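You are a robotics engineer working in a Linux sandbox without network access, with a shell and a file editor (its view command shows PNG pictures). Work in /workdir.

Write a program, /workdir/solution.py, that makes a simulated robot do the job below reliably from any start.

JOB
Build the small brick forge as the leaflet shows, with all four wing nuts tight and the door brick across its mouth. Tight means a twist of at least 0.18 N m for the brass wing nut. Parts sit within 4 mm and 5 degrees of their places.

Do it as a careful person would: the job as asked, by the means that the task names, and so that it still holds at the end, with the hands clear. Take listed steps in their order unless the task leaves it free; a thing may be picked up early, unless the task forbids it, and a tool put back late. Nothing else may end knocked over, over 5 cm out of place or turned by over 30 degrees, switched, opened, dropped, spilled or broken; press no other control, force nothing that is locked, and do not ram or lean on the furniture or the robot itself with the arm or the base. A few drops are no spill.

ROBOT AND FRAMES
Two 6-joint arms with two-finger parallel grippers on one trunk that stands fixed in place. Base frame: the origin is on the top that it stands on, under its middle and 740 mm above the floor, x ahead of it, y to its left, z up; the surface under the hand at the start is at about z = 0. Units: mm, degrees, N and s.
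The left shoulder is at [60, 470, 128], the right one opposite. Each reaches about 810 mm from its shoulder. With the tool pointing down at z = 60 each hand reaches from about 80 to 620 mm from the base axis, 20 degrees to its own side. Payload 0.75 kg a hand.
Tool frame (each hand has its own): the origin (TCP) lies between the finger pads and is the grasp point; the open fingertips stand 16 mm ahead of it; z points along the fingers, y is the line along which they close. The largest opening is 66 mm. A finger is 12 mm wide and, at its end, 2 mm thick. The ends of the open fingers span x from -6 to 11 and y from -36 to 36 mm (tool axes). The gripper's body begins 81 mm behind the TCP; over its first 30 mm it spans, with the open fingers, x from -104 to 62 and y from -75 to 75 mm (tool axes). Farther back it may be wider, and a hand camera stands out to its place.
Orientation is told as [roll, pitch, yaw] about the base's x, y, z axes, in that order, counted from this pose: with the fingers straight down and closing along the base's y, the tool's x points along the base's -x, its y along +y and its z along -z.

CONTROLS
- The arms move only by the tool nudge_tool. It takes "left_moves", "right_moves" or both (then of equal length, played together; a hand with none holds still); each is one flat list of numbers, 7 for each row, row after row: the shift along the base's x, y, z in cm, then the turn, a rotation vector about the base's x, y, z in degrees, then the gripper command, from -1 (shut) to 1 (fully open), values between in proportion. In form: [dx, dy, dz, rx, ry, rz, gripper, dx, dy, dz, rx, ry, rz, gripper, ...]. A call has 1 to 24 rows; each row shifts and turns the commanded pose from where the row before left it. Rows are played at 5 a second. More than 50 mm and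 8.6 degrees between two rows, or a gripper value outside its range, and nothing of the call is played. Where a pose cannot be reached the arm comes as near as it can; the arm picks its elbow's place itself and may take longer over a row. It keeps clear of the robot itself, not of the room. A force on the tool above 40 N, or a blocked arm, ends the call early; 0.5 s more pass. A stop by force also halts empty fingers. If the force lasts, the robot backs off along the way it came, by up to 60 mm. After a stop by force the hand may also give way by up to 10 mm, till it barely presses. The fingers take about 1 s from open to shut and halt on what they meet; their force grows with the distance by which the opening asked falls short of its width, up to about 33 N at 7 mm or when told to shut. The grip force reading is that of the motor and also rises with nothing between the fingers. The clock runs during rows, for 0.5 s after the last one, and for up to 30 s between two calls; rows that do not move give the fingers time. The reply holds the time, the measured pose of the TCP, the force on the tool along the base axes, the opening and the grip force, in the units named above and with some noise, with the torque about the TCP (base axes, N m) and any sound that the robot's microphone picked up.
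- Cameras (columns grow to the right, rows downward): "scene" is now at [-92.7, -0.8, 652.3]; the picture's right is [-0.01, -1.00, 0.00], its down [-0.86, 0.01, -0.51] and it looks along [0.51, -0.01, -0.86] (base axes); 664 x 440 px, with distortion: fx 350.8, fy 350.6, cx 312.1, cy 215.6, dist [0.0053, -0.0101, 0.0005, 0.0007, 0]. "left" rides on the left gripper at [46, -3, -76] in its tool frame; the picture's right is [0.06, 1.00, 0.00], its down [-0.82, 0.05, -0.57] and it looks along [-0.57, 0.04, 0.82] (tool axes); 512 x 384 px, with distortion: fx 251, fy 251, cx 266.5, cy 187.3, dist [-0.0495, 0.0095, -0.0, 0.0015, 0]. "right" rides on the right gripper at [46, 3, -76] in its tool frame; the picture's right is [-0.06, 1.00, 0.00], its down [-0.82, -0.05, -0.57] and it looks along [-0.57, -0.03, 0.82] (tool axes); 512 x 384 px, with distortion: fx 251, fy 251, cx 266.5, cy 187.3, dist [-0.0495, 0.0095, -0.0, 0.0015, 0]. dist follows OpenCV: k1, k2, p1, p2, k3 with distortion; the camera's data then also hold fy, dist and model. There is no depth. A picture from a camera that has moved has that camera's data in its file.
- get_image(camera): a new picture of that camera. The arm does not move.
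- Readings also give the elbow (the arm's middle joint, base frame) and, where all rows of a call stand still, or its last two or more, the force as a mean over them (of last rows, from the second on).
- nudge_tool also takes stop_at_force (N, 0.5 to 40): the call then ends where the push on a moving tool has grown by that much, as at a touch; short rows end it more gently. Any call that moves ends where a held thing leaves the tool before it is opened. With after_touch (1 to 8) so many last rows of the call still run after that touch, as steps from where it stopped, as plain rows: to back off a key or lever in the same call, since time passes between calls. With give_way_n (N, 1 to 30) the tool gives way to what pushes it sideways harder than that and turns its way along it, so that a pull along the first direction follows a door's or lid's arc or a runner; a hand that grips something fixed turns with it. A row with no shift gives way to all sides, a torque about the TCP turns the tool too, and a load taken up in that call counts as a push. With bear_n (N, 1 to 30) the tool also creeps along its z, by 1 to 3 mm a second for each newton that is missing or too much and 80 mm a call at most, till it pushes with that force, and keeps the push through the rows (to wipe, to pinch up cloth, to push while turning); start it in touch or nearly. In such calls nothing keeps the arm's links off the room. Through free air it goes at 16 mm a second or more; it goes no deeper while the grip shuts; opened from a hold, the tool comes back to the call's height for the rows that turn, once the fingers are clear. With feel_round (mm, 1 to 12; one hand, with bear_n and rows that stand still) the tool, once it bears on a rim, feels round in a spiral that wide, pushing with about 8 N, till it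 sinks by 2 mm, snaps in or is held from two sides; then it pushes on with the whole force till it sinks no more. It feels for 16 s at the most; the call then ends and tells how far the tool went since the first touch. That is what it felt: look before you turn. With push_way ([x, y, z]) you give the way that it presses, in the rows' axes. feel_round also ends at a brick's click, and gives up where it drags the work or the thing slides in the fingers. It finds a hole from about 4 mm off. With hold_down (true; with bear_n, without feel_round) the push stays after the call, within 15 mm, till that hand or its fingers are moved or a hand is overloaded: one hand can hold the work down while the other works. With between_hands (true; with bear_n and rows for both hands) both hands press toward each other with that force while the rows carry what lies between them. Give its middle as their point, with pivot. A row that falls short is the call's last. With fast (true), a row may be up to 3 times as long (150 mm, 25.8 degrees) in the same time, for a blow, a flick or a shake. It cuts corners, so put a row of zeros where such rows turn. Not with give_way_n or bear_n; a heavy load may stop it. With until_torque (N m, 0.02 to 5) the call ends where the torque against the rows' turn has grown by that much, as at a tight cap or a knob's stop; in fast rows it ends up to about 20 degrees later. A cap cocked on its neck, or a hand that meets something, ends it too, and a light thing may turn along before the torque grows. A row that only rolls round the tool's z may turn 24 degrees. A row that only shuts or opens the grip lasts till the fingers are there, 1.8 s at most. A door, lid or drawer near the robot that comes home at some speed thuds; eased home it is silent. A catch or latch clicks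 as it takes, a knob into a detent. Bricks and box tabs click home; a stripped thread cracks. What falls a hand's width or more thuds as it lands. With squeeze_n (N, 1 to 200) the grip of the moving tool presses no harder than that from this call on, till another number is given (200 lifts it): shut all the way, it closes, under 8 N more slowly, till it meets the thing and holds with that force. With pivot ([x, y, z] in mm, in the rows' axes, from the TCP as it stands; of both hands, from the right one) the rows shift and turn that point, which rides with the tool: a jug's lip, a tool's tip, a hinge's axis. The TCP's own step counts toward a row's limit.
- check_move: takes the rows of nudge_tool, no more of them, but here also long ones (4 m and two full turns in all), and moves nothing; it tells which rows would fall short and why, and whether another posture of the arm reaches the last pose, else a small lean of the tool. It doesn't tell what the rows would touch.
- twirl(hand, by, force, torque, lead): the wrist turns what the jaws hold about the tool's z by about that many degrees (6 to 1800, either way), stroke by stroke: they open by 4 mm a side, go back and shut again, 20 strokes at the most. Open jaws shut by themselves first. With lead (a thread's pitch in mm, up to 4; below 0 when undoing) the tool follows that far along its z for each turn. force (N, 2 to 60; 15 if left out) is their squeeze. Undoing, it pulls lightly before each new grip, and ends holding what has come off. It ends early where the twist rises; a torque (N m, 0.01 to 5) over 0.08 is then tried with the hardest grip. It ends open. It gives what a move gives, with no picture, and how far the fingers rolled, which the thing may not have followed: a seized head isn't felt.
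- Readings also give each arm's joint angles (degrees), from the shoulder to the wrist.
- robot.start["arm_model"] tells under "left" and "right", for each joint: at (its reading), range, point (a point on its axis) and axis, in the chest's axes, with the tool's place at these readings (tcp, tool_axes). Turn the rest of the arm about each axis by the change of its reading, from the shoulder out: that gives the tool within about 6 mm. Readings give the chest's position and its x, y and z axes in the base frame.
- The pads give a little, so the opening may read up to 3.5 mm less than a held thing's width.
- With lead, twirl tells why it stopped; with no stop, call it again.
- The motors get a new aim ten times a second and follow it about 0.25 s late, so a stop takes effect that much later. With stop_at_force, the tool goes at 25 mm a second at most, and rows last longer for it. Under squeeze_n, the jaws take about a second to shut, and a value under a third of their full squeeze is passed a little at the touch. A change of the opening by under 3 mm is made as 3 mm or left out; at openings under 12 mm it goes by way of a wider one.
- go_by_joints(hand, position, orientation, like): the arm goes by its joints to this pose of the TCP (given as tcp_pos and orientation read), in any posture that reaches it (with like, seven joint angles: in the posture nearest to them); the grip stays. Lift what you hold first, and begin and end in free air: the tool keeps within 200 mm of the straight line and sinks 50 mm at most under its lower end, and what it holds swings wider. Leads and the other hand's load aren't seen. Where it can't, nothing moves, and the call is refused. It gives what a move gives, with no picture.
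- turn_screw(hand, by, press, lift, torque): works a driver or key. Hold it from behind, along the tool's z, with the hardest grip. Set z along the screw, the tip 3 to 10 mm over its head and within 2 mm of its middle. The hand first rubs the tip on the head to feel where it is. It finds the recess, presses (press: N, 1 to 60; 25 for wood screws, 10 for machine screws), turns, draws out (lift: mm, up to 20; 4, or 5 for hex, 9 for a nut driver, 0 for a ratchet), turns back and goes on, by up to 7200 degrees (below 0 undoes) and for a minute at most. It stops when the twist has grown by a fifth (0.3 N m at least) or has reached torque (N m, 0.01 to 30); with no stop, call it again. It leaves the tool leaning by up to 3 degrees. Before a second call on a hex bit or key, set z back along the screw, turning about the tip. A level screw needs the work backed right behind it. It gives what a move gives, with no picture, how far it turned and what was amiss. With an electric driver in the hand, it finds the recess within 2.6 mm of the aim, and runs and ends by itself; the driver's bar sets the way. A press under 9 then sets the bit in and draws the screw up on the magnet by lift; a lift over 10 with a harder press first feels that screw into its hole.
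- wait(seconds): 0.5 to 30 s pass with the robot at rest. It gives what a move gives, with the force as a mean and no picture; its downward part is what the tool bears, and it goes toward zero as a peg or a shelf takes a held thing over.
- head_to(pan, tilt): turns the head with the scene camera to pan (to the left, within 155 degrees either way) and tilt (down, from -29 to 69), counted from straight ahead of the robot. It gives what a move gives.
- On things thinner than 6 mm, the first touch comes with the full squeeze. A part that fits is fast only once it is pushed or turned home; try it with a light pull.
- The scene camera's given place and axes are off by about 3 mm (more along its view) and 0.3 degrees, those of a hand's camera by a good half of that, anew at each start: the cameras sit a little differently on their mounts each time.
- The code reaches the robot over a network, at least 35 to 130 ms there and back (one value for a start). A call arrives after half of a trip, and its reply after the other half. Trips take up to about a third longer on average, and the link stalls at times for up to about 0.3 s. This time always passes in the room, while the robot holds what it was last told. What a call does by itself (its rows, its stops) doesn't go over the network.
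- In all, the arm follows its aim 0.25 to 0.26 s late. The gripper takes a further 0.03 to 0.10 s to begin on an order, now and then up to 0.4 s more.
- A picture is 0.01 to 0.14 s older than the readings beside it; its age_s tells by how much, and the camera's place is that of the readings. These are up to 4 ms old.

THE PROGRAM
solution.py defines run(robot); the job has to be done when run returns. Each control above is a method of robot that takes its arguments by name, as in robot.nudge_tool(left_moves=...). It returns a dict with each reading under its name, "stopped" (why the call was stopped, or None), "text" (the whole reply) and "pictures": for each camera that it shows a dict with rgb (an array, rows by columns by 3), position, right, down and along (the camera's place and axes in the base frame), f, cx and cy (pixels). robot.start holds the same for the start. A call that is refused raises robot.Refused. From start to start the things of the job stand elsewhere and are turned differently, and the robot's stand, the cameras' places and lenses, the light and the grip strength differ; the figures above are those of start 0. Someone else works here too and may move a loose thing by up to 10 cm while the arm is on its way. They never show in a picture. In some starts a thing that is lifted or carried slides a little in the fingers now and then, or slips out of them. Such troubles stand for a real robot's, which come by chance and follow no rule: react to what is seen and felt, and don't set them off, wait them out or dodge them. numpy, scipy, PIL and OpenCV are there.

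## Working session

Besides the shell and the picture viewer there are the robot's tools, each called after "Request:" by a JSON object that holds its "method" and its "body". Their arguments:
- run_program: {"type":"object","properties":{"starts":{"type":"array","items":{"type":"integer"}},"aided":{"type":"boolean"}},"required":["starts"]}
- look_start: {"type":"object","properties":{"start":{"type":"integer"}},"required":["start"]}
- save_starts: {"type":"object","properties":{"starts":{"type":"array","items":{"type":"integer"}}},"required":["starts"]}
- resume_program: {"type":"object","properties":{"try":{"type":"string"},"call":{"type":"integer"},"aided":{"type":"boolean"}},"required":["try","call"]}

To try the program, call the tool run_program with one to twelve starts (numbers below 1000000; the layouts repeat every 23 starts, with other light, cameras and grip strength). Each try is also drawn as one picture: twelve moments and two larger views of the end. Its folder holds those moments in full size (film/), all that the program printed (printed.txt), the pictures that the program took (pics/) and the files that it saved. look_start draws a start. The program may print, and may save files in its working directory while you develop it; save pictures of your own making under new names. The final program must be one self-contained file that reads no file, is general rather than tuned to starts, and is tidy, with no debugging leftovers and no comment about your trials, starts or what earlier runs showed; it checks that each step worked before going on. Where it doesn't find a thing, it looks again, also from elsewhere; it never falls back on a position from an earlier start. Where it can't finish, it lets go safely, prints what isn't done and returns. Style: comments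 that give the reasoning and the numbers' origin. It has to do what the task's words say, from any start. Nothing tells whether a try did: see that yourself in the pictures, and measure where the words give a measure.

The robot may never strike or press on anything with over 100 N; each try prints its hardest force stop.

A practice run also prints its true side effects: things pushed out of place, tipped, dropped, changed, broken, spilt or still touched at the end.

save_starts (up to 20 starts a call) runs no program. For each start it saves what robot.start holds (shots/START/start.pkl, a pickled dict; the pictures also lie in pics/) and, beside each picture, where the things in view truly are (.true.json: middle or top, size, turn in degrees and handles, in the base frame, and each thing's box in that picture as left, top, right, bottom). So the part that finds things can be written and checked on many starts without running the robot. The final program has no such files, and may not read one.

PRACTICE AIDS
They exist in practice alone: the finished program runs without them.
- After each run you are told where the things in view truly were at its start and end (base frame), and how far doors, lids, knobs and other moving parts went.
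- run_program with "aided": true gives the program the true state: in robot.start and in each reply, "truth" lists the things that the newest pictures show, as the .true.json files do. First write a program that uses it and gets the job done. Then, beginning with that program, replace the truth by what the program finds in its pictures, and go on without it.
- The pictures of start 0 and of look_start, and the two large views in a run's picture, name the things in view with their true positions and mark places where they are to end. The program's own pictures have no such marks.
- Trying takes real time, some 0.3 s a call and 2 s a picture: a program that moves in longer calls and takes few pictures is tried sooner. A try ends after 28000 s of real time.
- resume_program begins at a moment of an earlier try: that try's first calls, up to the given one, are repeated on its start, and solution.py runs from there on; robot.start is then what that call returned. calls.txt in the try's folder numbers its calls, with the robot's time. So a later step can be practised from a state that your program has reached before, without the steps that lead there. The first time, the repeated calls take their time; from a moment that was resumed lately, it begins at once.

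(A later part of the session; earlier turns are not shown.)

```bash
cd /workdir; cat src/30_picture.py; sed -n 1,190p src/50_world.py
```

```text
# ---------------------------------------------------------------------------
# Pictures: the lens model, and finding the edges of known shapes.
# ---------------------------------------------------------------------------


class Picture:
    def __init__(self, data):
        self.rgb = np.asarray(data["rgb"])
        self.height, self.width = self.rgb.shape[:2]
        self.f = np.array([data["f"], data.get("fy", data["f"])], float)
        self.centre = np.array([data["cx"], data["cy"]], float)
        self.dist = np.asarray(data.get("dist", np.zeros(5)), float)
        u, _, v = np.linalg.svd(np.array([data["right"], data["down"], data["along"]], float).T)
        self.told = pose(data["position"], u @ v)
        # Edges are sought in the root of the brightness and in two colour differences, which are
        # weighted up: a shaded brick is as dark as the table, but greyer.
        root = np.sqrt(self.rgb.astype(np.float32) + 6)
        mix = np.array([[1 / 3, 1 / 3, 1 / 3], [0.8, 0, -0.8], [-0.6, 1.2, -0.6]], np.float32)
        self.tones = cv2.GaussianBlur(root @ mix.T, (0, 0), 0.6)
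        self.maps = {}
        self.colours = {}
        self.robot = np.zeros((self.height, self.width), np.uint8)  # 1 where the robot is in the way

    def project(self, Q):
        """The pixels of points given in the camera's frame."""
        k1, k2, p1, p2, k3 = self.dist
        depth = np.maximum(Q[..., 2], 1.0)
        x, y = np.clip(Q[..., 0] / depth, -2, 2), np.clip(Q[..., 1] / depth, -2, 2)
        r2 = x * x + y * y
        gain = 1 + r2 * (k1 + r2 * (k2 + r2 * k3))
        u = x * gain + 2 * p1 * x * y + p2 * (r2 + 2 * x * x)
        v = y * gain + p1 * (r2 + 2 * y * y) + 2 * p2 * x * y
        return np.stack([u, v], -1) * self.f + self.centre

    def slopes(self, Q):
        """How the pixels of these points change with them: N x 2 x 3."""
        here = self.project(Q)
        return np.stack([(self.project(Q + 0.05 * e) - here) / 0.05 for e in np.eye(3)], -1)

    def rays(self, pixels):
        K = np.array([[self.f[0], 0, self.centre[0]], [0, self.f[1], self.centre[1]], [0, 0, 1]])
        flat_points = cv2.undistortPoints(np.asarray(pixels, float).reshape(-1, 1, 2), K, self.dist)[:, 0]
        return np.c_[flat_points, np.ones(len(flat_points))]

    def inside(self, pixels, border=3):
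        return ((pixels >= border) & (pixels <= np.array([self.width, self.height]) - 1 - border)).all(-1)

    def sample(self, image, pixels):
        pixels = pixels.astype(np.float32)
        return cv2.remap(image, pixels[..., 0], pixels[..., 1], cv2.INTER_LINEAR, borderMode=cv2.BORDER_REPLICATE)

    def pick(self, image, pixels, *layer):
        """The values of the nearest pixels; 0 outside the picture."""
        u = np.clip(pixels[..., 0] + 0.5, 0, self.width - 1).astype(int)
        v = np.clip(pixels[..., 1] + 0.5, 0, self.height - 1).astype(int)
        return image[(*layer, v, u)] * self.inside(pixels, 0)

    def clear(self, pixels):
        return self.inside(pixels) & (self.pick(self.robot, pixels) == 0)

    def paint(self, mask, Q, rim=0):
        """Marks the outline of a convex body, given by its corners in the camera's frame."""
        if Q[:, 2].max() > 20:
            hull = cv2.convexHull(np.round(self.project(Q)).astype(np.int32))
            cv2.fillConvexPoly(mask, hull, 1)
            cv2.polylines(mask, [hull], True, 1, 2 * rim + 1)

    def sort_colours(self, table_pixels):
        """Evidence (0 to 1) for each colour, judged against the table, which takes out the camera's cast."""
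        logs = np.log(cv2.GaussianBlur(self.rgb.astype(np.float32), (0, 0), 0.8) + 8)
        red, green, blue = logs.transpose(2, 0, 1)
        tints = np.dstack([red - blue, green - (red + blue) / 2, green])
        table = np.stack([self.pick(tints[..., i], table_pixels) for i in range(3)], 1)
        if len(table) > 20:
            tints -= np.median(table[table[:, 0] >= np.percentile(table[:, 0], 75) - 0.15], 0)
        else:
            tints -= [0.46, 0.07, 4.65]  # the table under ordinary light
        warm, yellow, light = tints.transpose(2, 0, 1)
        # Against the table, bricks and steel are 0.2 to 0.4 less warm, the red bricks 0.2 warmer
        # and 0.03 less yellow, brass 0.1 to 0.3 yellower; the table itself scatters by 0.04 and 0.01.
        grey = np.clip((-warm - 0.08) / 0.1, 0, 1)
        brass = np.clip((yellow - 0.045) / 0.05, 0, 1)
        reddish = np.clip((warm - 3 * yellow - 0.1) / 0.12, 0, 1) * (1 - brass) * (warm > 0)
        glint = np.clip((light - 0.4) / 0.2, 0, 1) * (cv2.dilate(brass, np.ones((7, 7))) > 0.9)
        self.colours = {"grey": grey, "red": reddish, "brass": np.maximum(brass, glint),
                        "dark": grey * np.clip((0.5 - light) / 0.4, 0, 1),
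                        "wood": np.clip((yellow - 0.005) / 0.02, 0, 1) * (1 - brass) * np.clip((light + 0.3) / 0.3, 0, 1)}

    def find_edges(self, pixels, normals, reach):
        """For each point the offset along its normal to the likeliest edge, and that edge's strength."""
        steps = np.arange(-math.ceil(reach) - 1.5, math.ceil(reach) + 2, 0.5)
        line = pixels[:, None] + steps[None, :, None] * normals[:, None]
        sideways = normals[:, None, ::-1] * [1, -1]
        profile = sum(self.sample(self.tones, line + s * sideways) for s in (-1, 0, 1)) / 3
        slope = norm(profile[:, 2:] - profile[:, :-2], axis=2)
        left, middle, right = slope[:, :-2], slope[:, 1:-1], slope[:, 2:]
        steps = steps[2:-2]
        peak = (middle >= left) & (middle > right)
        merit = peak * np.minimum(middle, 1.0) * np.exp(-0.5 * (steps / (0.7 * reach)) ** 2)
        rows, best = np.arange(len(pixels)), merit.argmax(1)
        a, b, c = left[rows, best], middle[rows, best], right[rows, best]
        fine = np.clip(0.25 * (c - a) / np.maximum(2 * b - a - c, 1e-6), -0.25, 0.25)
        return steps[best] + fine, b * peak[rows, best]

    def edge_maps(self, blur):
        """Eight maps, one for each direction, of how near a pixel is to an edge across that direction."""
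        if "sharp" not in self.maps:
            gx, gy = (cv2.Sobel(self.tones, cv2.CV_32F, *d) / 8 for d in ((1, 0), (0, 1)))
            xx, yy, xy = (gx * gx).sum(2), (gy * gy).sum(2), (gx * gy).sum(2)
            strength = np.clip((np.sqrt(xx + yy) - 0.12) / 0.45, 0, 1)
            double = np.arctan2(2 * xy, xx - yy)
            self.maps["sharp"] = [strength * np.maximum(np.cos(double - k * math.pi / 4), 0) ** 2 for k in range(8)]
        if blur not in self.maps:
            size = 2 * round(0.7 * blur) + 1
            disc = cv2.getStructuringElement(cv2.MORPH_ELLIPSE, (size, size))
            self.maps[blur] = np.array([cv2.GaussianBlur(cv2.dilate(m.astype(np.float32), disc), (0, 0), 0.6 * blur)
                                        for m in self.maps["sharp"]])
        return self.maps[blur]

    def edge_support(self, pixels, normals, blur):
        """Edge evidence (0 to 1) at pixels (... x N x 2) for edges with these normals."""
        way = np.round(np.arctan2(normals[..., 1], normals[..., 0]) / (math.pi / 8)).astype(int) % 8
        return self.pick(self.edge_maps(blur), pixels, way)

    def outline(self, shape, poses, rows):
        """Pixels and normals of a shape's edge points, for one pose in the camera's frame or many."""
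        R = np.swapaxes(poses[..., :3, :3], -1, -2)
        Q, D = shape.points[rows] @ R + poses[..., None, :3, 3], shape.tangents[rows] @ R
        along = unit(D[..., :2] * Q[..., 2:] - Q[..., :2] * D[..., 2:])
        return self.project(Q), along[..., ::-1] * [1, -1], Q
# ---------------------------------------------------------------------------
# What is where. One Kalman filter holds the poses of all things together with the errors of the
# cameras and arms, so every picture of a known thing also calibrates the arm that took it.
# ---------------------------------------------------------------------------

# The head's post, which leans back, and the feet of the two arms.
FIXTURES = Shape([cone(6, 0, (0, 20), (55, 55), 20), shifted(cone(5, 0, (10, 560), (30, 30)), turn(Y, -13), 20)]
                 + [s for y in (470, -470) for s in (cone(60, y, (0, 20), (112, 112), 20), cone(60, y, (20, 150), (80, 75), 20),
                                                     box((-160, 0), (y - 60, y + 60), (0, 90), 20))])
ARM_DRIFT, HEAD_DRIFT = spread(0.5, 0.1), spread(0.5, 0.05)
ON_TABLE = np.array([1, 1, 0.03, 0.03, 0.03, 1])  # a thing that lies on something is unsure only along it


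def on_table(P):
    return (P[..., 0] > -60) & (P[..., 0] < 730) & (np.abs(P[..., 1]) < 690)


class Node:
    """A thing or a camera. Its pose is kept in the frame of what carries it: the table, the base or an arm."""

    def __init__(self, kind=None, local=None, parent=None):
        self.kind, self.local, self.parent = kind, local, parent
        self.shape = kind and kind.shape
        self.at = None
        self.unsure = False  # has to be searched for before its edges can be followed
        self.doubts = 0  # pictures in a row that should have shown it and did not
        self.sketchy = False  # only its place is known, not how it lies
        self.built_in = False
        self.merit = 0.0  # how well it fitted when it was found

    @property
    def T(self):
        return self.local if self.parent is None else self.parent.T @ self.local

    def slopes(self, size):
        """How the pose, as a twist about the origin, changes with the world's state."""
        J = np.zeros((6, size)) if self.parent is None else self.parent.slopes(size)
        J[:, self.at] = lever(self.T[:3, 3], np.eye(3) if self.parent is None else self.parent.T[:3, :3])
        return J

    def correct(self, step):
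        if self.local is not None:
            self.local = twisted(self.local, step)


class World:
    def __init__(self, robot):
        self.robot = robot
        self.random = np.random.default_rng(0)
        self.arms = [Arm(robot, side) for side in ("left", "right")]
        self.head = Node(local=np.eye(4))
        self.eyes = {"scene": Node(local=np.eye(4), parent=self.head)}
        self.eyes.update({arm.side: Node(parent=arm) for arm in self.arms})
        self.last_view = {}
        self.things = [Node(kind) for kind in KINDS for _ in range(kind.count)]
        self.base = self.things[0]
        self.rack = []  # where straps were seen on their rack, which stays behind
        self.nodes = [*self.arms, self.head, *self.eyes.values(), *self.things]
        self.size = 0
        for node in self.nodes:
            node.at = slice(self.size, self.size + getattr(node, "ERRORS", 6))
            self.size = node.at.stop
        self.P = np.zeros((self.size, self.size))
        self.reset(self.eyes["scene"], spread((3, 3, 4), 0.3))
        for arm in self.arms:
            joints = np.diag(np.square([1.5, 0.8, 0.8, 3.0, 1.5, 2.5]))
            self.reset(arm, block_diag(joints, spread(3, (0.35, 0.35, 0)), ARM_DRIFT))
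            picture = Picture(robot.start["pictures"][arm.side])
            told = inv(arm.told) @ picture.told
            mount, fit = find_mount(picture, told, arm.width, self.random)
            self.eyes[arm.side].local = mount if fit > 0.5 else told
            self.reset(self.eyes[arm.side], spread(0.4 if fit > 0.5 else 2, 0.18))

    def reset(self, node, covariance):
        self.P[node.at], self.P[:, node.at] = 0, 0
        self.P[node.at, node.at] = covariance

    def set(self, thing, T, covariance, parent=None):
        """Starts a thing afresh at a pose, which is unsure by a covariance in its parent's axes."""
        thing.parent, thing.local = parent, T if parent is None else inv(parent.T) @ T
        thing.unsure, thing.sketchy, thing.doubts = True, False, 0
        self.reset(thing, covariance)

    def set_down(self, thing, T, mm, degrees, parent=None):
        self.set(thing, T, spread(mm, degrees) * ON_TABLE ** 2, parent)

    def loosen(self, thing, covariance):
        """Allows for a thing having moved a little."""
        self.P[thing.at, thing.at] += covariance
        thing.unsure = True

    def lose(self, thing):
        thing.local, thing.parent, thing.built_in = None, None, False

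    def known(self, kind=None):
        return [t for t in self.things if t.local is not None and kind in (None, t.kind)]

    def correct(self, step):
        for node in self.nodes:
            node.correct(step[node.at])

    def take(self, camera):
        """A new picture, with the robot masked out and the colours sorted."""
        picture = Picture(self.robot.get_image(camera=camera)["pictures"][camera])
        picture.eye = eye = self.eyes[camera]
        far, angle = gap(self.last_view.get(camera, np.eye(4)), picture.told)
        self.last_view[camera] = picture.told
        if camera == "scene":
            self.recall(picture)
        else:
            # What the arm's model leaves unexplained holds for about a hand's length of travel.
            arm, kept = eye.parent, math.exp(-(far + 3 * angle) / 200)
            arm.drift = arm.drift * kept
            at = slice(arm.at.stop - 6, arm.at.stop)
            self.P[at] *= kept
            self.P[:, at] *= kept
            self.P[at, at] += (1 - kept ** 2) * ARM_DRIFT
        into = inv(eye.T)
        for arm in self.arms:
            if arm is eye.parent:
                for cloud in finger_outlines(arm.width):
                    picture.paint(picture.robot, move(inv(eye.local), cloud), 4)
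                continue
            hull = 44 * unit(np.array(list(itertools.product((1, 0, -1), repeat=3))))
            bodies = [ball + hull for ball in arm.balls(arm.q)] + [move(arm.T, s.corners) for s in gripper(OPEN).solids]
            for corners in bodies:
                if move(into, corners)[:, 2].min() > 20:
                    picture.paint(picture.robot, move(into, corners), 3)
        grid = np.mgrid[4:picture.width:12, 4:picture.height:12].reshape(2, -1).T.astype(float)
        table = self.on_plane(picture, grid, 0)
        bare = on_table(table) & picture.clear(grid)
        picture.sort_colours(grid[bare & (picture.pick(self.covered(picture), grid) == 0)])
        return picture

    def recall(self, picture):
        """Puts the head where it was for one of its pictures."""
        self.head.local = picture.told
        self.reset(self.head, HEAD_DRIFT)

    def on_plane(self, picture, pixels, z):
        T = picture.eye.T
        rays = picture.rays(pixels) @ T[:3, :3].T
        return T[:3, 3] + rays * ((z - T[2, 3]) / np.minimum(rays[:, 2], -1e-3))[:, None]

    def covered(self, picture):
        """A mask of the pixels that known things account for."""
        mask, into = np.zeros_like(picture.robot), inv(picture.eye.T)
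        for shape, T in [(FIXTURES, np.eye(4))] + [(t.shape, t.T) for t in self.known()]:
            for solid in shape.solids:
                Q = move(into @ T, solid.corners)
                if Q[:, 2].min() > 5:
                    picture.paint(mask, Q, 1)
        return mask

    def showing(self, picture, placed):
        """For each (shape, pose), the edge points that the picture should show, thinned to about 3 px apart."""
        camera, found = picture.eye.T, []
        for shape, T in placed:
            rows = np.flatnonzero(shape.facing(move(inv(T), camera[:3, 3])))
            Q = move(inv(camera) @ T, shape.points[rows])
            pixels = picture.project(Q)
            good = picture.clear(pixels) & (Q[:, 2] > 20)
            _, firsts = np.unique(pixels[good] // 3 @ [1, 1000], return_index=True)
            found.append(rows[good][np.sort(firsts)])
        points = np.vstack([move(T, shape.points[rows]) for (shape, T), rows in zip(placed, found)])
        hidden = np.zeros(len(points), bool)
        sight = unit(points - camera[:3, 3])
        for shape, T in [(FIXTURES, np.eye(4))] + [(t.shape, t.T) for t in self.known()] + placed[:len(placed) == 1]:
            middle = move(T, shape.middle) - camera[:3, 3]
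            near = np.flatnonzero((middle @ middle - (sight @ middle) ** 2 < shape.radius ** 2) & ~hidden)
            eye, local = move(inv(T), camera[:3, 3]), move(inv(T), points[near])
            for solid in shape.solids if len(near) else ():
                hidden[near] |= solid.hides(eye, local, 0.7)
        return [rows[~h] for rows, h in zip(found, np.split(hidden, np.cumsum([len(rows) for rows in found])))]

    def support(self, picture, shape, T, rows):
        """The share of these edge points at which the picture has an edge."""
        pixels, normals, _ = picture.outline(shape, inv(picture.eye.T) @ T, rows)
        offsets, strengths = picture.find_edges(pixels, normals, 1.5)
        return float(((np.abs(offsets) < 1.1) & (strengths > 0.2)).mean())

    def score(self, picture, kind, poses, rows, blur):
        """How well a kind of thing fits the picture at each of many poses: by its edges, and a little by its colour."""
        poses = inv(picture.eye.T) @ poses
        pixels, normals, _ = picture.outline(kind.shape, poses, rows)
        eyes = -np.einsum("nji,nj->ni", poses[:, :3, :3], poses[:, :3, 3])
        shown = kind.shape.facing(eyes, rows) & picture.clear(pixels)
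        edges = (picture.edge_support(pixels, normals, blur) * shown).sum(1) / (shown.sum(1) + 0.1 * len(rows))
        return edges + 0.4 * self.tint(picture, kind, poses)
```

```bash
cd /workdir; sed -n 191,400p src/50_world.py
```

```text
    def tint(self, picture, kind, poses, alone=False):
        """The share of a thing's core that has its colour, for poses in the camera's frame.
        For a thing that lies alone, that colour counts against it where it runs on past the ends."""
        def share(points):
            pixels = picture.project(move_many(poses, points))
            clear = picture.clear(pixels)
            return (picture.pick(picture.colours[kind.colour], pixels) * clear).sum(-1) / (clear.sum(-1) + 0.5)
        return share(kind.core) - (0.8 * share(kind.beyond) if alone else 0)

    def search(self, picture, placed, centre, covariance, pixels, count):
        """The twist about a centre, drawn from a covariance, that best lays some (kind, pose, rows) on the
        picture. Rounds of guesses close in on it while the edges are sharpened from a blur of so many pixels."""
        root = np.linalg.cholesky(covariance + 1e-12 * np.eye(6))
        total = sum(len(rows) for _, _, rows in placed)
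        placed = [(kind, T, rows[::math.ceil(total / (70 + 20 * len(placed)))]) for kind, T, rows in placed]
        guesses = np.vstack([np.zeros(6), self.random.normal(size=(count, 6))])
        for blur in [b for b in (10, 6, 6, 3, 3) if b <= max(3, 0.7 * pixels)] + [1.5, 1.5]:
            moves = twisted_many(pose(centre), guesses @ root.T) @ pose(-centre)
            scores = sum(len(rows) * self.score(picture, kind, moves @ T, rows, blur) for kind, T, rows in placed)
            scores = scores / sum(len(rows) for _, _, rows in placed) - 0.003 * (guesses ** 2).sum(1)
            best = guesses[np.argsort(-scores)[:max(8, count // 60)]]
            jitter = self.random.multivariate_normal(np.zeros(6), 0.4 * np.cov(best.T) + 1e-4 * np.eye(6), max(60, count // 4))
            guesses = np.vstack([best, best[self.random.integers(0, len(best), len(jitter))] + jitter])
        return root @ best[0]

    def fit(self, picture, things):
        """Corrects the state from the edges of these things. Returns the support of each that was in view."""
        eye = picture.eye
        rows = dict(zip(things, self.showing(picture, [(t.shape, t.T) for t in things]))) if things else {}
        things = sorted((t for t in things if len(rows[t]) >= 12), key=lambda t: -len(rows[t]))
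        if not things:
            return {}
        total = np.zeros(self.size)
        # How unsure the best seen thing is against the camera tells whether a search has to come first.
        lead = things[0]
        centre = move(lead.T, lead.shape.points[rows[lead]].mean(0))
        J = lever(-centre) @ (lead.slopes(self.size) - eye.slopes(self.size))
        S = J @ self.P @ J.T + spread(0.01, 0.001)
        unsure = math.sqrt(np.trace(S[:3, :3]) + np.trace(S[3:, 3:]) * lead.shape.radius ** 2 / 3)
        pixels = unsure * picture.f[0] / norm(centre - eye.T[:3, 3])
        if pixels > 2.5:
            placed = [(t.kind, t.T, rows[t]) for t in things[:8]]
            total = self.P @ J.T @ np.linalg.solve(S, self.search(picture, placed, centre, S, pixels, 2500 if pixels > 8 else 600))
            self.correct(total)
        supports = {}
        for reach in (4, 3, 2, None, 2, 1.5):
            if reach in (4, None):
                rows = dict(zip(things, self.showing(picture, [(t.shape, t.T) for t in things])))
                things = [t for t in things if len(rows[t]) >= 12]
            if reach is None:  # things that do not fit are not where they were thought to be
                supports = {t: self.support(picture, t.shape, t.T, rows[t]) for t in things}
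                things = [t for t in things if supports[t] > 0.45]
            if not things:
                self.correct(-total)
                return supports
            if reach:
                H, g = self.weigh_edges(picture, things, rows, reach)
                gain = np.eye(self.size) + self.P @ H
                step = np.linalg.solve(gain, self.P @ g - total)
                self.correct(step)
                total = total + step
        self.P = np.linalg.solve(gain, self.P)
        self.P = (self.P + self.P.T) / 2
        for thing in things:
            thing.unsure = False
        return supports

    def weigh_edges(self, picture, things, rows, reach):
        """The normal equations that the edges found within reach pixels give for the state."""
        camera, of_eye = picture.eye.T, picture.eye.slopes(self.size)
        H, g = np.zeros((self.size, self.size)), np.zeros(self.size)
        for thing in things:
            pixels, normals, Q = picture.outline(thing.shape, inv(camera) @ thing.T, rows[thing])
            offsets, strengths = picture.find_edges(pixels, normals, reach)
            weights = np.clip((strengths - 0.15) / 0.5, 0, 1) / (1 + (offsets / (0.25 * reach)) ** 2) ** 2 / 0.5 ** 2
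            points = move(camera, Q)
            centre = points.mean(0)
            pull = np.einsum("ni,nij->nj", normals, picture.slopes(Q)) @ camera[:3, :3].T
            A = np.c_[pull, np.cross(points - centre, pull)]
            own = A.T @ (A * weights[:, None])
            # Shading shifts all edges of a thing alike, by about 0.25 px, however many there are.
            shift = 0.25 * Q[:, 2].mean() / picture.f[0]
            damp = np.linalg.inv(np.eye(6) + own @ spread(shift, shift / thing.shape.radius / DEG))
            J = lever(-centre) @ (thing.slopes(self.size) - of_eye)
            H += J.T @ damp @ own @ J
            g += J.T @ damp @ A.T @ (weights * offsets)
        return H, g

    def look(self, camera):
        """Takes a picture and learns from all known things in it. The picture keeps their supports."""
        picture = self.take(camera)
        here = picture.eye.T[:3, 3]
        # The edges of a thing under 14 px in radius blur into one another; paper and wood are not measured exactly.
        things = [t for t in self.known() if t.kind not in (LEAFLET, HOLDER) and not t.sketchy
                  and t.shape.radius * picture.f[0] / norm(t.T[:3, 3] - here) > 14]
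        unsure = [t for t in things if t.unsure]
        picture.supports = self.fit(picture, [t for t in things if not t.unsure])
        for thing in sorted(unsure, key=lambda t: -t.shape.radius):
            picture.supports.update(self.fit(picture, [thing]))
        for thing, support in picture.supports.items():
            thing.doubts = 0 if support > 0.45 else thing.doubts + 1
        return picture

    def candidates(self, picture, kind, rest, free, near, radius):
        """Places where a thing of this kind may lie in this way, each with its merit."""
        v, u = np.nonzero((picture.colours[kind.colour] > 0.6) & free)
        if len(u) < 4:
            return []
        middle = move(rest, kind.core.mean(0))
        spots = self.on_plane(picture, np.c_[u, v][self.random.integers(0, len(u), min(30000, 30 * len(u)))], middle[2])
        spots = spots[(norm(spots[:, :2] - near[:2], axis=1) < radius) & on_table(spots)][:10000]
        twists = np.c_[spots - middle, np.zeros((len(spots), 2)), self.random.uniform(-math.pi, math.pi, len(spots))]
        if not len(spots):
            return []
        if kind is LEAFLET:  # it faces the robot
            twists[:, 5] /= 12
        twists[:, :2] += self.random.normal(size=(len(spots), 2)) * (0.3 * kind.shape.radius if kind is NUT else 1)
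        poses = twisted_many(pose(middle), twists) @ pose(-middle) @ rest
        into = inv(picture.eye.T)
        poses = poses[np.argsort(-self.tint(picture, kind, into @ poses, True))[:2500]]
        rows = np.arange(len(kind.shape.points))
        rows = np.sort(self.random.permutation(rows)[:110])
        size = kind.shape.radius * picture.f[0] / np.median(norm(spots - picture.eye.T[:3, 3], axis=1))
        poses = poses[np.argsort(-self.score(picture, kind, poses, rows, 6 if size > 60 else 3))]
        found = []
        while len(poses) and len(found) < 2 * kind.count + 3:
            T, centre = poses[0], move(poses[0], kind.shape.middle)
            apart = np.abs(move(poses[0], kind.shape.corners[:6]) - move_many(poses, kind.shape.corners[:6])).max((1, 2))
            poses = poses[(apart > 0.5 * kind.shape.radius) & ((kind is BASE) | (kind is NUT) | (norm(poses[:, :3, 3] - T[:3, 3], axis=1) > 20))]
            wide = spread(2 + 0.06 * kind.shape.radius, 12 if kind is NUT else 5) * np.array([1, 1, 0, 0, 0, 1])
            twist = self.search(picture, [(kind, T, np.arange(len(kind.shape.points)))], centre, wide, 0.12 * size, 240)
            T = twisted(pose(centre), twist) @ pose(-centre) @ T
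            found.append((self.merit(picture, kind, T, free), kind, T))
        return found

    def merit(self, picture, kind, T, free):
        """About 0.9 for a thing that is there and in full view, and under 0.5 for a chance fit."""
        rows = self.showing(picture, [(kind.shape, T)])[0]
        seen = inv(picture.eye.T) @ T
        bare = picture.pick(free, picture.project(move(seen, kind.core))).mean()
        if len(rows) < 12 or bare < 0.45 or not on_table(T[:3, 3]):
            return 0.0
        pixels, normals, _ = picture.outline(kind.shape, seen, rows)
        edges = (self.support(picture, kind.shape, T, rows) + (picture.edge_support(pixels, normals, 1.5) > 0.25).mean()) / 2
        return edges + 0.4 * (self.tint(picture, kind, seen, True) - 1) + 0.3 * (bare - 1)

    def detect(self, picture, kinds, near=(300, 0), radius=800, usual=True, least=0.6):
        """Looks for the missing things of these kinds within a radius of a place, and returns those found."""
        free = (self.covered(picture) | picture.robot) == 0
        options = [option for kind in kinds if len(self.known(kind)) < kind.count
                   for rest in kind.rests[:1 if usual else None]
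                   for option in self.candidates(picture, kind, rest, free, np.array(near), radius)]
        found = []
        for merit, kind, T in sorted(options, key=lambda option: -option[0]):
            missing = [t for t in self.things if t.kind is kind and t.local is None]
            taken = any(t.shape.distance(move(inv(t.T) @ T, kind.core)).min() < -0.5 for t in self.known())
            if merit > least and missing and not taken:
                missing[0].merit = merit
                self.set_down(missing[0], T, 3, 4)
                found.append(missing[0])
                if kind is STRAP and T[2, 3] > 10:
                    self.rack = self.rack[-1:] + [T]
        for thing in found:
            if thing.kind not in (LEAFLET, HOLDER):
                self.fit(picture, [thing])
        return found

    def spot_nuts(self, picture):
        """From afar a wing nut is just a speck of brass; how it lies is left to a closer look."""
        brass = (picture.colours["brass"] > 0.7) & ((self.covered(picture) | picture.robot) == 0)
        _, labels = cv2.connectedComponents(cv2.dilate(brass.astype(np.uint8), np.ones((3, 3))))
        specks = [np.argwhere((labels == i) & brass)[:, ::-1] for i in range(1, labels.max() + 1)]
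        for pixels in sorted(specks, key=lambda s: -len(s)):
            spot = self.on_plane(picture, pixels.mean(0, keepdims=True), 6)[0]
            area = len(pixels) * (norm(spot - picture.eye.T[:3, 3]) / picture.f[0]) ** 2  # 150 to 400 mm2 for a whole nut
            missing = [t for t in self.things if t.kind is NUT and t.local is None]
            if (missing and 50 < area < 1200 and on_table(spot)
                    and all(norm(t.T[:2, 3] - spot[:2]) > 25 for t in self.known(NUT))):
                self.set_down(missing[0], flat(*spot[:2], 0, 0), 5, 5)
                missing[0].sketchy = True
```

```bash
cd /workdir; cat src/60_plan.py
```

```text
# ---------------------------------------------------------------------------
# Planning: grips, chains of pick and place, and paths that keep clear of everything known.
# ---------------------------------------------------------------------------

DOWN = turn(X, 180)  # a tool that points down, its camera towards +x
RACK = Shape([box((-48, 48), (-30, 30), (-14.5, -2.5), 12)])  # about a strap that lies on it
HOVER = 50.0  # how far over its grip a hand stops to look
NUT_RIGHTED = pose((0, 0, 3.2)) @ turn(X, 20)  # let go from here, a nut drops onto its boss

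# tool: its pose in the part's frame; width: what the fingers close on; spread: what they must clear on the way.
Grip = collections.namedtuple("Grip", "tool width spread cost")
# tool: the pose of the hand; opening: of the fingers there; drop: how far the part is let go over its place.
Stop = collections.namedtuple("Stop", "arm grip tool opening drop cost")
# A place in the forge or on the table. gate: the height over it from which the part has to be lined up.
Goal = collections.namedtuple("Goal", "T gate final")


def raised(T, height):
    return pose(Z * height) @ T


def grip_at(point, heading, lean, depth):
    """A tool over a point, which lies depth mm ahead of the TCP. It leans about the line of closing,
    towards its camera if lean is positive."""
    return pose(point) @ turn(Z, heading) @ turn(Y, lean) @ DOWN @ pose((0, 0, -depth))


def is_lying(kind, T):
    return abs(T[2, 2]) < 0.7 if kind is not NUT else T[2, 2] < 0.7


@functools.lru_cache(None)
def grips(kind, lying):
    """The ways to hold a part. Upright costs least; a lean brings the wrist nearer to the shoulder."""
    found = []
    if kind is NUT and lying:
        # By the wing tips; or, only to lay it down elsewhere, by the two faces of its boss.
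        # Both ways the lower corner of the fingertips is down on the table.
        ways = [(move(NUT_LYING, (0, 0, 12)), heading, lean, 32.4, 32.4, abs(lean) / 40 + (heading < 0) * 0.5)
                for heading, leans in ((90, (0, 12, -12, -25, -38, -42)), (-90, (0, -25, 25, 42, 46))) for lean in leans]
        ways += [((0, 3.5, 5), heading, lean, 9.5, 27, 2 + abs(lean) / 40) for heading in (0, 180) for lean in (0, -15, 15, -30, 30)]
        for point, heading, lean, *rest in ways:
            T = grip_at(point, heading, lean, 13.5) @ pose((-2.5 * math.sin(lean * DEG), 0, 0))
            T = raised(T, 0.3 - move(T, [(6, 0, 16), (-6, 0, 16)])[:, 2].min())
            found.append(Grip(inv(NUT_LYING) @ T, *rest))
    elif kind is NUT:
        found = [Grip(grip_at((0, 0, 12), heading, lean, 6.5), 32.4, 32.4, abs(lean) / 8)
                 for heading in (90, -90) for lean in (0, -8, 8, -16, 16, -24, 24)]
    elif kind is BURNER:  # by the tube between collar and bell, with the camera above so that it sees the foot
        found = [Grip(grip_at((0, 0, 79), heading, lean, 4), 21, 38, (lean + 60) ** 2 / 100)
                 for heading in range(0, 360, 15) for lean in (-60, -52, -68)]
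    elif kind is DOOR:  # by the knob
        found = [Grip(grip_at((0, 0, 67), heading, lean, 5), 18.8, 18.8, abs(lean) / 25 + (lean > 0) * 0.5 + (heading % 180 != 90) * 0.3)
                 for heading in range(0, 360, 15) for lean in (0, -20, 20, -35, 35, -50, -62)]
    else:
        length, width, height = kind.shape.high - kind.shape.low
        # A part with holes is held off its middle, so that the camera looks straight down the nearer hole.
        aside = {WALL: 14, ROOF: 20, STRAP: 18}.get(kind, 0)
        # The fingertips end this far under the top: as low as the neighbours in the forge allow.
        sunk = {WALL: (24, 18), SHORT: (22, 17), SOCKET: (19,), STRAP: (7.5, 4.6)}.get(kind, (24,))
        depth = 13 if kind is STRAP else 8
        for heading, lean, tips in itertools.product((0, 180), (0, -8, 8, -12, 12, -17, 17, -25, 25, -35, 35, -45), sunk):
            T = turn(Z, heading) @ grip_at((aside, 0, height / 2 - tips + 16 - depth), 0, lean, depth)
            if kind is STRAP:
                T = raised(T, height / 2 - tips - move(T, [(6, 0, 16), (-6, 0, 16)])[:, 2].min())
            found.append(Grip(T, width, width, abs(lean) / (8 if kind is STRAP else 20) + (lean > 0) * 0.3 + (sunk[0] - tips) / 4))
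    return sorted(found, key=lambda grip: grip.cost)


def forge_goal(kind, T):
    """The goal for a part whose place is T, with what stands in its way: rods, neighbours or the lip."""
    foot = T[2, 3] + kind.shape.low[2]
    top = {SHORT: foot + 32, SOCKET: 134, BURNER: 158, DOOR: 46}.get(kind, ROD_TOP)
    return Goal(T, top - foot, True)


class Planner:
    def __init__(self, world):
        self.world = world

    def obstacles(self, *but):
        found = [(t.shape, t.T) for t in self.world.known() if t not in but and t.parent not in self.world.arms]
        return found + [(RACK, T) for T in self.world.rack if not any(t.kind is STRAP for t in but)] + [(FIXTURES, np.eye(4))]

    def room(self, arm, q, opening, obstacles, enough, load=None, table=True):
        """The least distance of the hand, the forearm and a load (shape, pose in the hand) from the obstacles."""
        T = arm.tool_at(q)
        hand = gripper(round(opening))
        bodies = [(hand, T)] + ([(load[0], T @ load[1])] if load else [])
        room = enough
        for shape, at in bodies:
            heights = move(at, shape.corners)[:, 2]
            room = min(room, heights.min() if table or heights.min() < -0.1 else heights[:32].min() - 3)
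            for other in obstacles:
                room = min(room, clearance(shape, at, *other, enough))
        balls = arm.balls(q)[3:]
        room = min(room, balls[:, 2].min() - 45)
        for shape, at in obstacles:
            if norm(balls - move(at, shape.middle), axis=1).min() < shape.radius + 45 + enough:
                room = min(room, shape.distance(move(inv(at), balls)).min() - 45)
        return room

    def within(self, arm, T):
        """A quick test of whether the wrist can be near this pose at all."""
        return norm(T[:3, 3] - HAND * T[:3, 2] - arm.shoulder) < 612

    def strain(self, *postures):
        """A cost for working near the end of a joint's range, where there is little room to correct."""
        return max(np.clip(1 - np.minimum(q - LOW, HIGH - q) / [10, 8, 22, 20, 14, 15], 0, 1).sum() for q in postures) * 2

    def take_hold(self, arm, kind, T, grip, obstacles):
        """The stop at which an arm can take a part at T with this grip, or None."""
        tool = T @ grip.tool
        postures = self.within(arm, raised(tool, 20)) and [arm.reach(raised(tool, h)) for h in (0, HOVER - 15)]
        if not postures or any(q is None for q in postures):
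            return None
        for penalty, extra in ((0, 20), (0.3, 12), (1.0, 7)):
            opening = min(OPEN, grip.spread + extra)
            if self.room(arm, postures[0], opening, obstacles, 8, table=False) > (5 if extra > 7 else 1.5):
                middle = arm.angles_for(raised(tool, 17))
                if min(self.room(arm, q, opening, obstacles, 8) for q in (middle, postures[1])) > 3:
                    return Stop(arm, grip, tool, opening, 0, grip.cost + penalty + self.strain(*postures))
        return None

    def set_in(self, arm, kind, goal, grip, obstacles, margin=2.4):
        """The stop at which an arm with this grip can let go of a part at a goal, or None."""
        tool = goal.T @ grip.tool
        entry = self.entry(kind, goal, tool)
        postures = self.within(arm, entry) and [arm.reach(tool), arm.reach(entry)]
        if not postures or any(q is None for q in postures):
            return None
        opening = min(OPEN, grip.spread + 9)
        # Where the hand would meet the rods, or its fingertips what lies under a strap, it lets go a little early.
        for drop in (0, 3, 5, 7, 9, 11, 13, 15) if goal.final and kind in (WALL, SHORT) else (0, 3, 5) if kind is STRAP else (0,):
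            q = arm.reach(raised(tool, drop))
            if q is not None and self.room(arm, q, opening, obstacles, 8, table=False) > (margin if goal.final else 6):
                way = [arm.angles_for(raised(tool, h)) for h in np.linspace(drop, entry[2, 3] - tool[2, 3], 4)[1:]]
                if min(self.room(arm, q, opening, obstacles, 8) for q in way) > margin:
                    cost = drop / (5 if kind is SHORT else 10) + self.strain(*postures)
                    return Stop(arm, grip, tool, opening, drop, cost)
        return None

    def entry(self, kind, goal, tool):
        """Where the way in begins: over everything that the part has to pass."""
        if kind is DOOR and goal.final:
            return pose(-18 * self.world.base.T[:3, 0]) @ raised(tool, 30)
        return raised(tool, goal.gate + (12 if kind in (NUT, SHORT) else 32 if kind is SOCKET and goal.final else 18))

    def turned(self, kind, goal):
        """The goal in each turn of the part that comes to the same."""
        if not goal.final:
            return [goal]
        angles = range(0, 360, 15) if kind in (NUT, BURNER) else (0, 180)
        return [goal._replace(T=goal.T @ turn(Z, angle)) for angle in angles]

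    def picks(self, kind, T, obstacles, choices, most=None):
        stops = (self.take_hold(arm, kind, T, grip, obstacles) for arm, grip in choices)
        return sorted(itertools.islice(filter(None, stops), most), key=lambda stop: stop.cost)

    def endings(self, kind, goal, obstacles):
        """The better ways to hold a part as it goes to its goal, each as (stop, turn of the goal)."""
        found, tried = [], {}
        for grip, arm in itertools.product(grips(kind, False), self.world.arms):
            if found and grip.cost > 2.5 + min(stop.cost + stop.grip.cost for stop, _ in found):
                break
            stops = []
            for end in self.turned(kind, goal):
                key = arm, tuple(np.round(end.T @ grip.tool, 2).ravel())  # other grips and turns give the same pose
                if key not in tried:
                    tried[key] = self.set_in(arm, kind, end, grip, obstacles)
                if tried[key]:
                    stops.append((tried[key]._replace(grip=grip), end))
            found += sorted(stops, key=lambda pair: pair[0].cost)[:1]
        return found

    def route(self, thing, goal):
        """The first pick and place of the cheapest way to bring a part to its goal: (cost, pick, goal, place)."""
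        kind, obstacles = thing.kind, self.obstacles(thing)
        lying = is_lying(kind, thing.T)
        endings = self.endings(kind, goal, obstacles)
        if not endings:
            return None
        direct = [(pick.cost + place.cost, pick, end, place) for place, end in ([] if lying else endings)
                  for pick in self.picks(kind, thing.T, obstacles, [(place.arm, place.grip)])]
        best = min(direct, key=lambda way: way[0], default=None)
        onward = [(stop.arm, stop.grip, stop.cost) for stop, _ in endings]
        if best and best[0] < 3 + min(grip.cost + cost for _, grip, cost in onward):
            return best
        now = self.picks(kind, thing.T, obstacles, [(arm, grip) for grip in grips(kind, lying) for arm in self.world.arms], 30)
        if not now:
            return best
        if kind is NUT and lying:
            return self.right_nut(thing, now, onward, obstacles)
        rest = NUT_STANDING if kind is NUT else kind.rests[-1 if kind is STRAP else 0]
        relay = self.by_way_of_table(kind, thing.T, now, rest, rest, onward, obstacles)
        return min(filter(None, (best, relay)), key=lambda way: way[0], default=None)

    def right_nut(self, nut, now, onward, obstacles):
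        """A nut taken with the hand leaning over its wings and let go with the opposite lean stands up.
        Where there is no room for that, it is first laid down somewhere else."""
        def leaning(grip):
            return (NUT_RIGHTED @ grip.tool)[2, 2] < -0.45
        ready = [pick for pick in now if leaning(pick.grip)]
        anyhow = [(arm, grip, 2) for arm in self.world.arms for grip in grips(NUT, False)[:2]]
        way = ready and self.by_way_of_table(NUT, nut.T, ready, NUT_RIGHTED, NUT_STANDING, onward + anyhow, obstacles)
        if way:
            return way
        later = [(arm, grip, 3) for arm in {pick.arm for pick in now} for grip in grips(NUT, True) if leaning(grip)]
        return self.by_way_of_table(NUT, nut.T, now, raised(NUT_LYING, 1), NUT_LYING, later, obstacles)

    def spots(self):
        """Poses on the table in random order."""
        for _ in range(6000):
            x, y, yaw = self.world.random.uniform((70, -420, -180), (560, 420, 180))
            if self.world.random.random() < 0.6:  # both arms reach only the strip along the middle
                y /= 2
            yield flat(x, y, 0, yaw)

    def by_way_of_table(self, kind, T, picks, let_go, rest, onward, obstacles):
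        """A spot on the table where one of these picks can put the part, for one of the onward grips to take it."""
        onward = sorted(onward, key=lambda choice: choice[1].cost + choice[2])
        best, tested = None, 0
        for spot in self.spots():
            there, goal = spot @ rest, Goal(spot @ let_go, 8, False)
            givers = [pick for pick in picks if self.within(pick.arm, raised(goal.T @ pick.grip.tool, 45))]
            takers = givers and [choice for choice in onward if self.within(choice[0], raised(there @ choice[1].tool, 50))]
            if not takers:
                continue
            cost = 2 + norm(spot[:2, 3] - T[:2, 3]) / 500
            if best and cost + givers[0].cost + takers[0][1].cost + takers[0][2] > best[0] - 0.1:
                continue
            room = min(clearance(kind.shape, there, *other, 40) for other in obstacles)
            if room < (22 if kind is NUT else 10):
                continue
            cost += (40 - room) / 30
            give = next(((pick, stop) for pick in givers[:8]
                         for stop in [self.set_in(pick.arm, kind, goal, pick.grip, obstacles)] if stop), None)
            take = give and next((stop.cost + more for arm, grip, more in takers[:10]
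                                  for stop in [self.take_hold(arm, kind, there, grip, obstacles)] if stop), None)
            if take is not None and (best is None or cost + give[0].cost + give[1].cost + take < best[0]):
                best = cost + give[0].cost + give[1].cost + take, give[0], goal, give[1]
            tested += 1
            if tested > (60 if best else 400):
                break
        return best

    def path(self, arm, goal, opening):
        """Joint angles that lead from where the arm is to a goal, 22 mm clear of everything but at the two ends."""
        obstacles = self.obstacles()
        for other in self.world.arms:
            if other is not arm:
                obstacles.append((gripper(OPEN), other.T))
        load = arm.load and (arm.load.shape, arm.load.local)
        ends = [(arm.tool_at(q)[:3, 3], min(22, self.room(arm, q, opening, obstacles, 22, load)) - 1.5) for q in (arm.q, goal)]

        def free(a, b):
            count = math.ceil((np.abs(b - a) * DEG * [550, 550, 400, 220, 220, 120]).sum() / 22) + 1
            for s in sorted(np.linspace(0, 1, count), key=lambda s: abs(s - 0.5) * 7 % 1):
                q = a + s * (b - a)
                here = arm.tool_at(q)[:3, 3]
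                need = min([22] + [room + 0.25 * max(0, norm(here - end) - 25) for end, room in ends])
                if self.room(arm, q, opening, obstacles, 22, load) < need - 0.01:
                    return False
            return True

        def over(q, height):
            """Straight up from q; where the arm is too short for that, the wrist draws in as it rises."""
            T = raised(arm.tool_at(q), height)
            inward = unit((arm.shoulder - T[:3, 3]) * [1, 1, 0])
            tries = (arm.reach(twisted(T, np.r_[inward * pull, np.cross(Z, inward) * lean * DEG]))
                     for lean, pull in ((0, 0), (5, 0), (10, 0), (16, 0), (22, 10), (25, 40), (25, 90)))
            return next((up for up in tries if up is not None), q)

        if free(arm.q, goal):
            return [goal]
        starts, finishes = [[arm.q]], [[goal]]
        for height in (30, 60, 95, 135, 180):
            for ways in (starts, finishes):
                up = over(ways[0][0], height)
                if free(ways[-1][-1], up):
                    ways.append(ways[-1] + [up])
            for a, b in itertools.product(starts[-2:], finishes[-2:]):
                if free(a[-1], b[-1]):
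                    return a[1:] + b[::-1]
        for _ in range(150):
            a, b = (ways[self.world.random.integers(len(ways))] for ways in (starts, finishes))
            via = a[-1] + (b[-1] - a[-1]) * self.world.random.random() + self.world.random.normal(size=6) * [15, 12, 15, 10, 10, 30]
            via = np.clip(via - [0, 12, 0, 0, 0, 0], LOW, HIGH)
            if free(a[-1], via) and free(via, b[-1]):
                return a[1:] + [via] + b[::-1]
        raise Trouble(f"no clear path for the {arm.side} arm")
```

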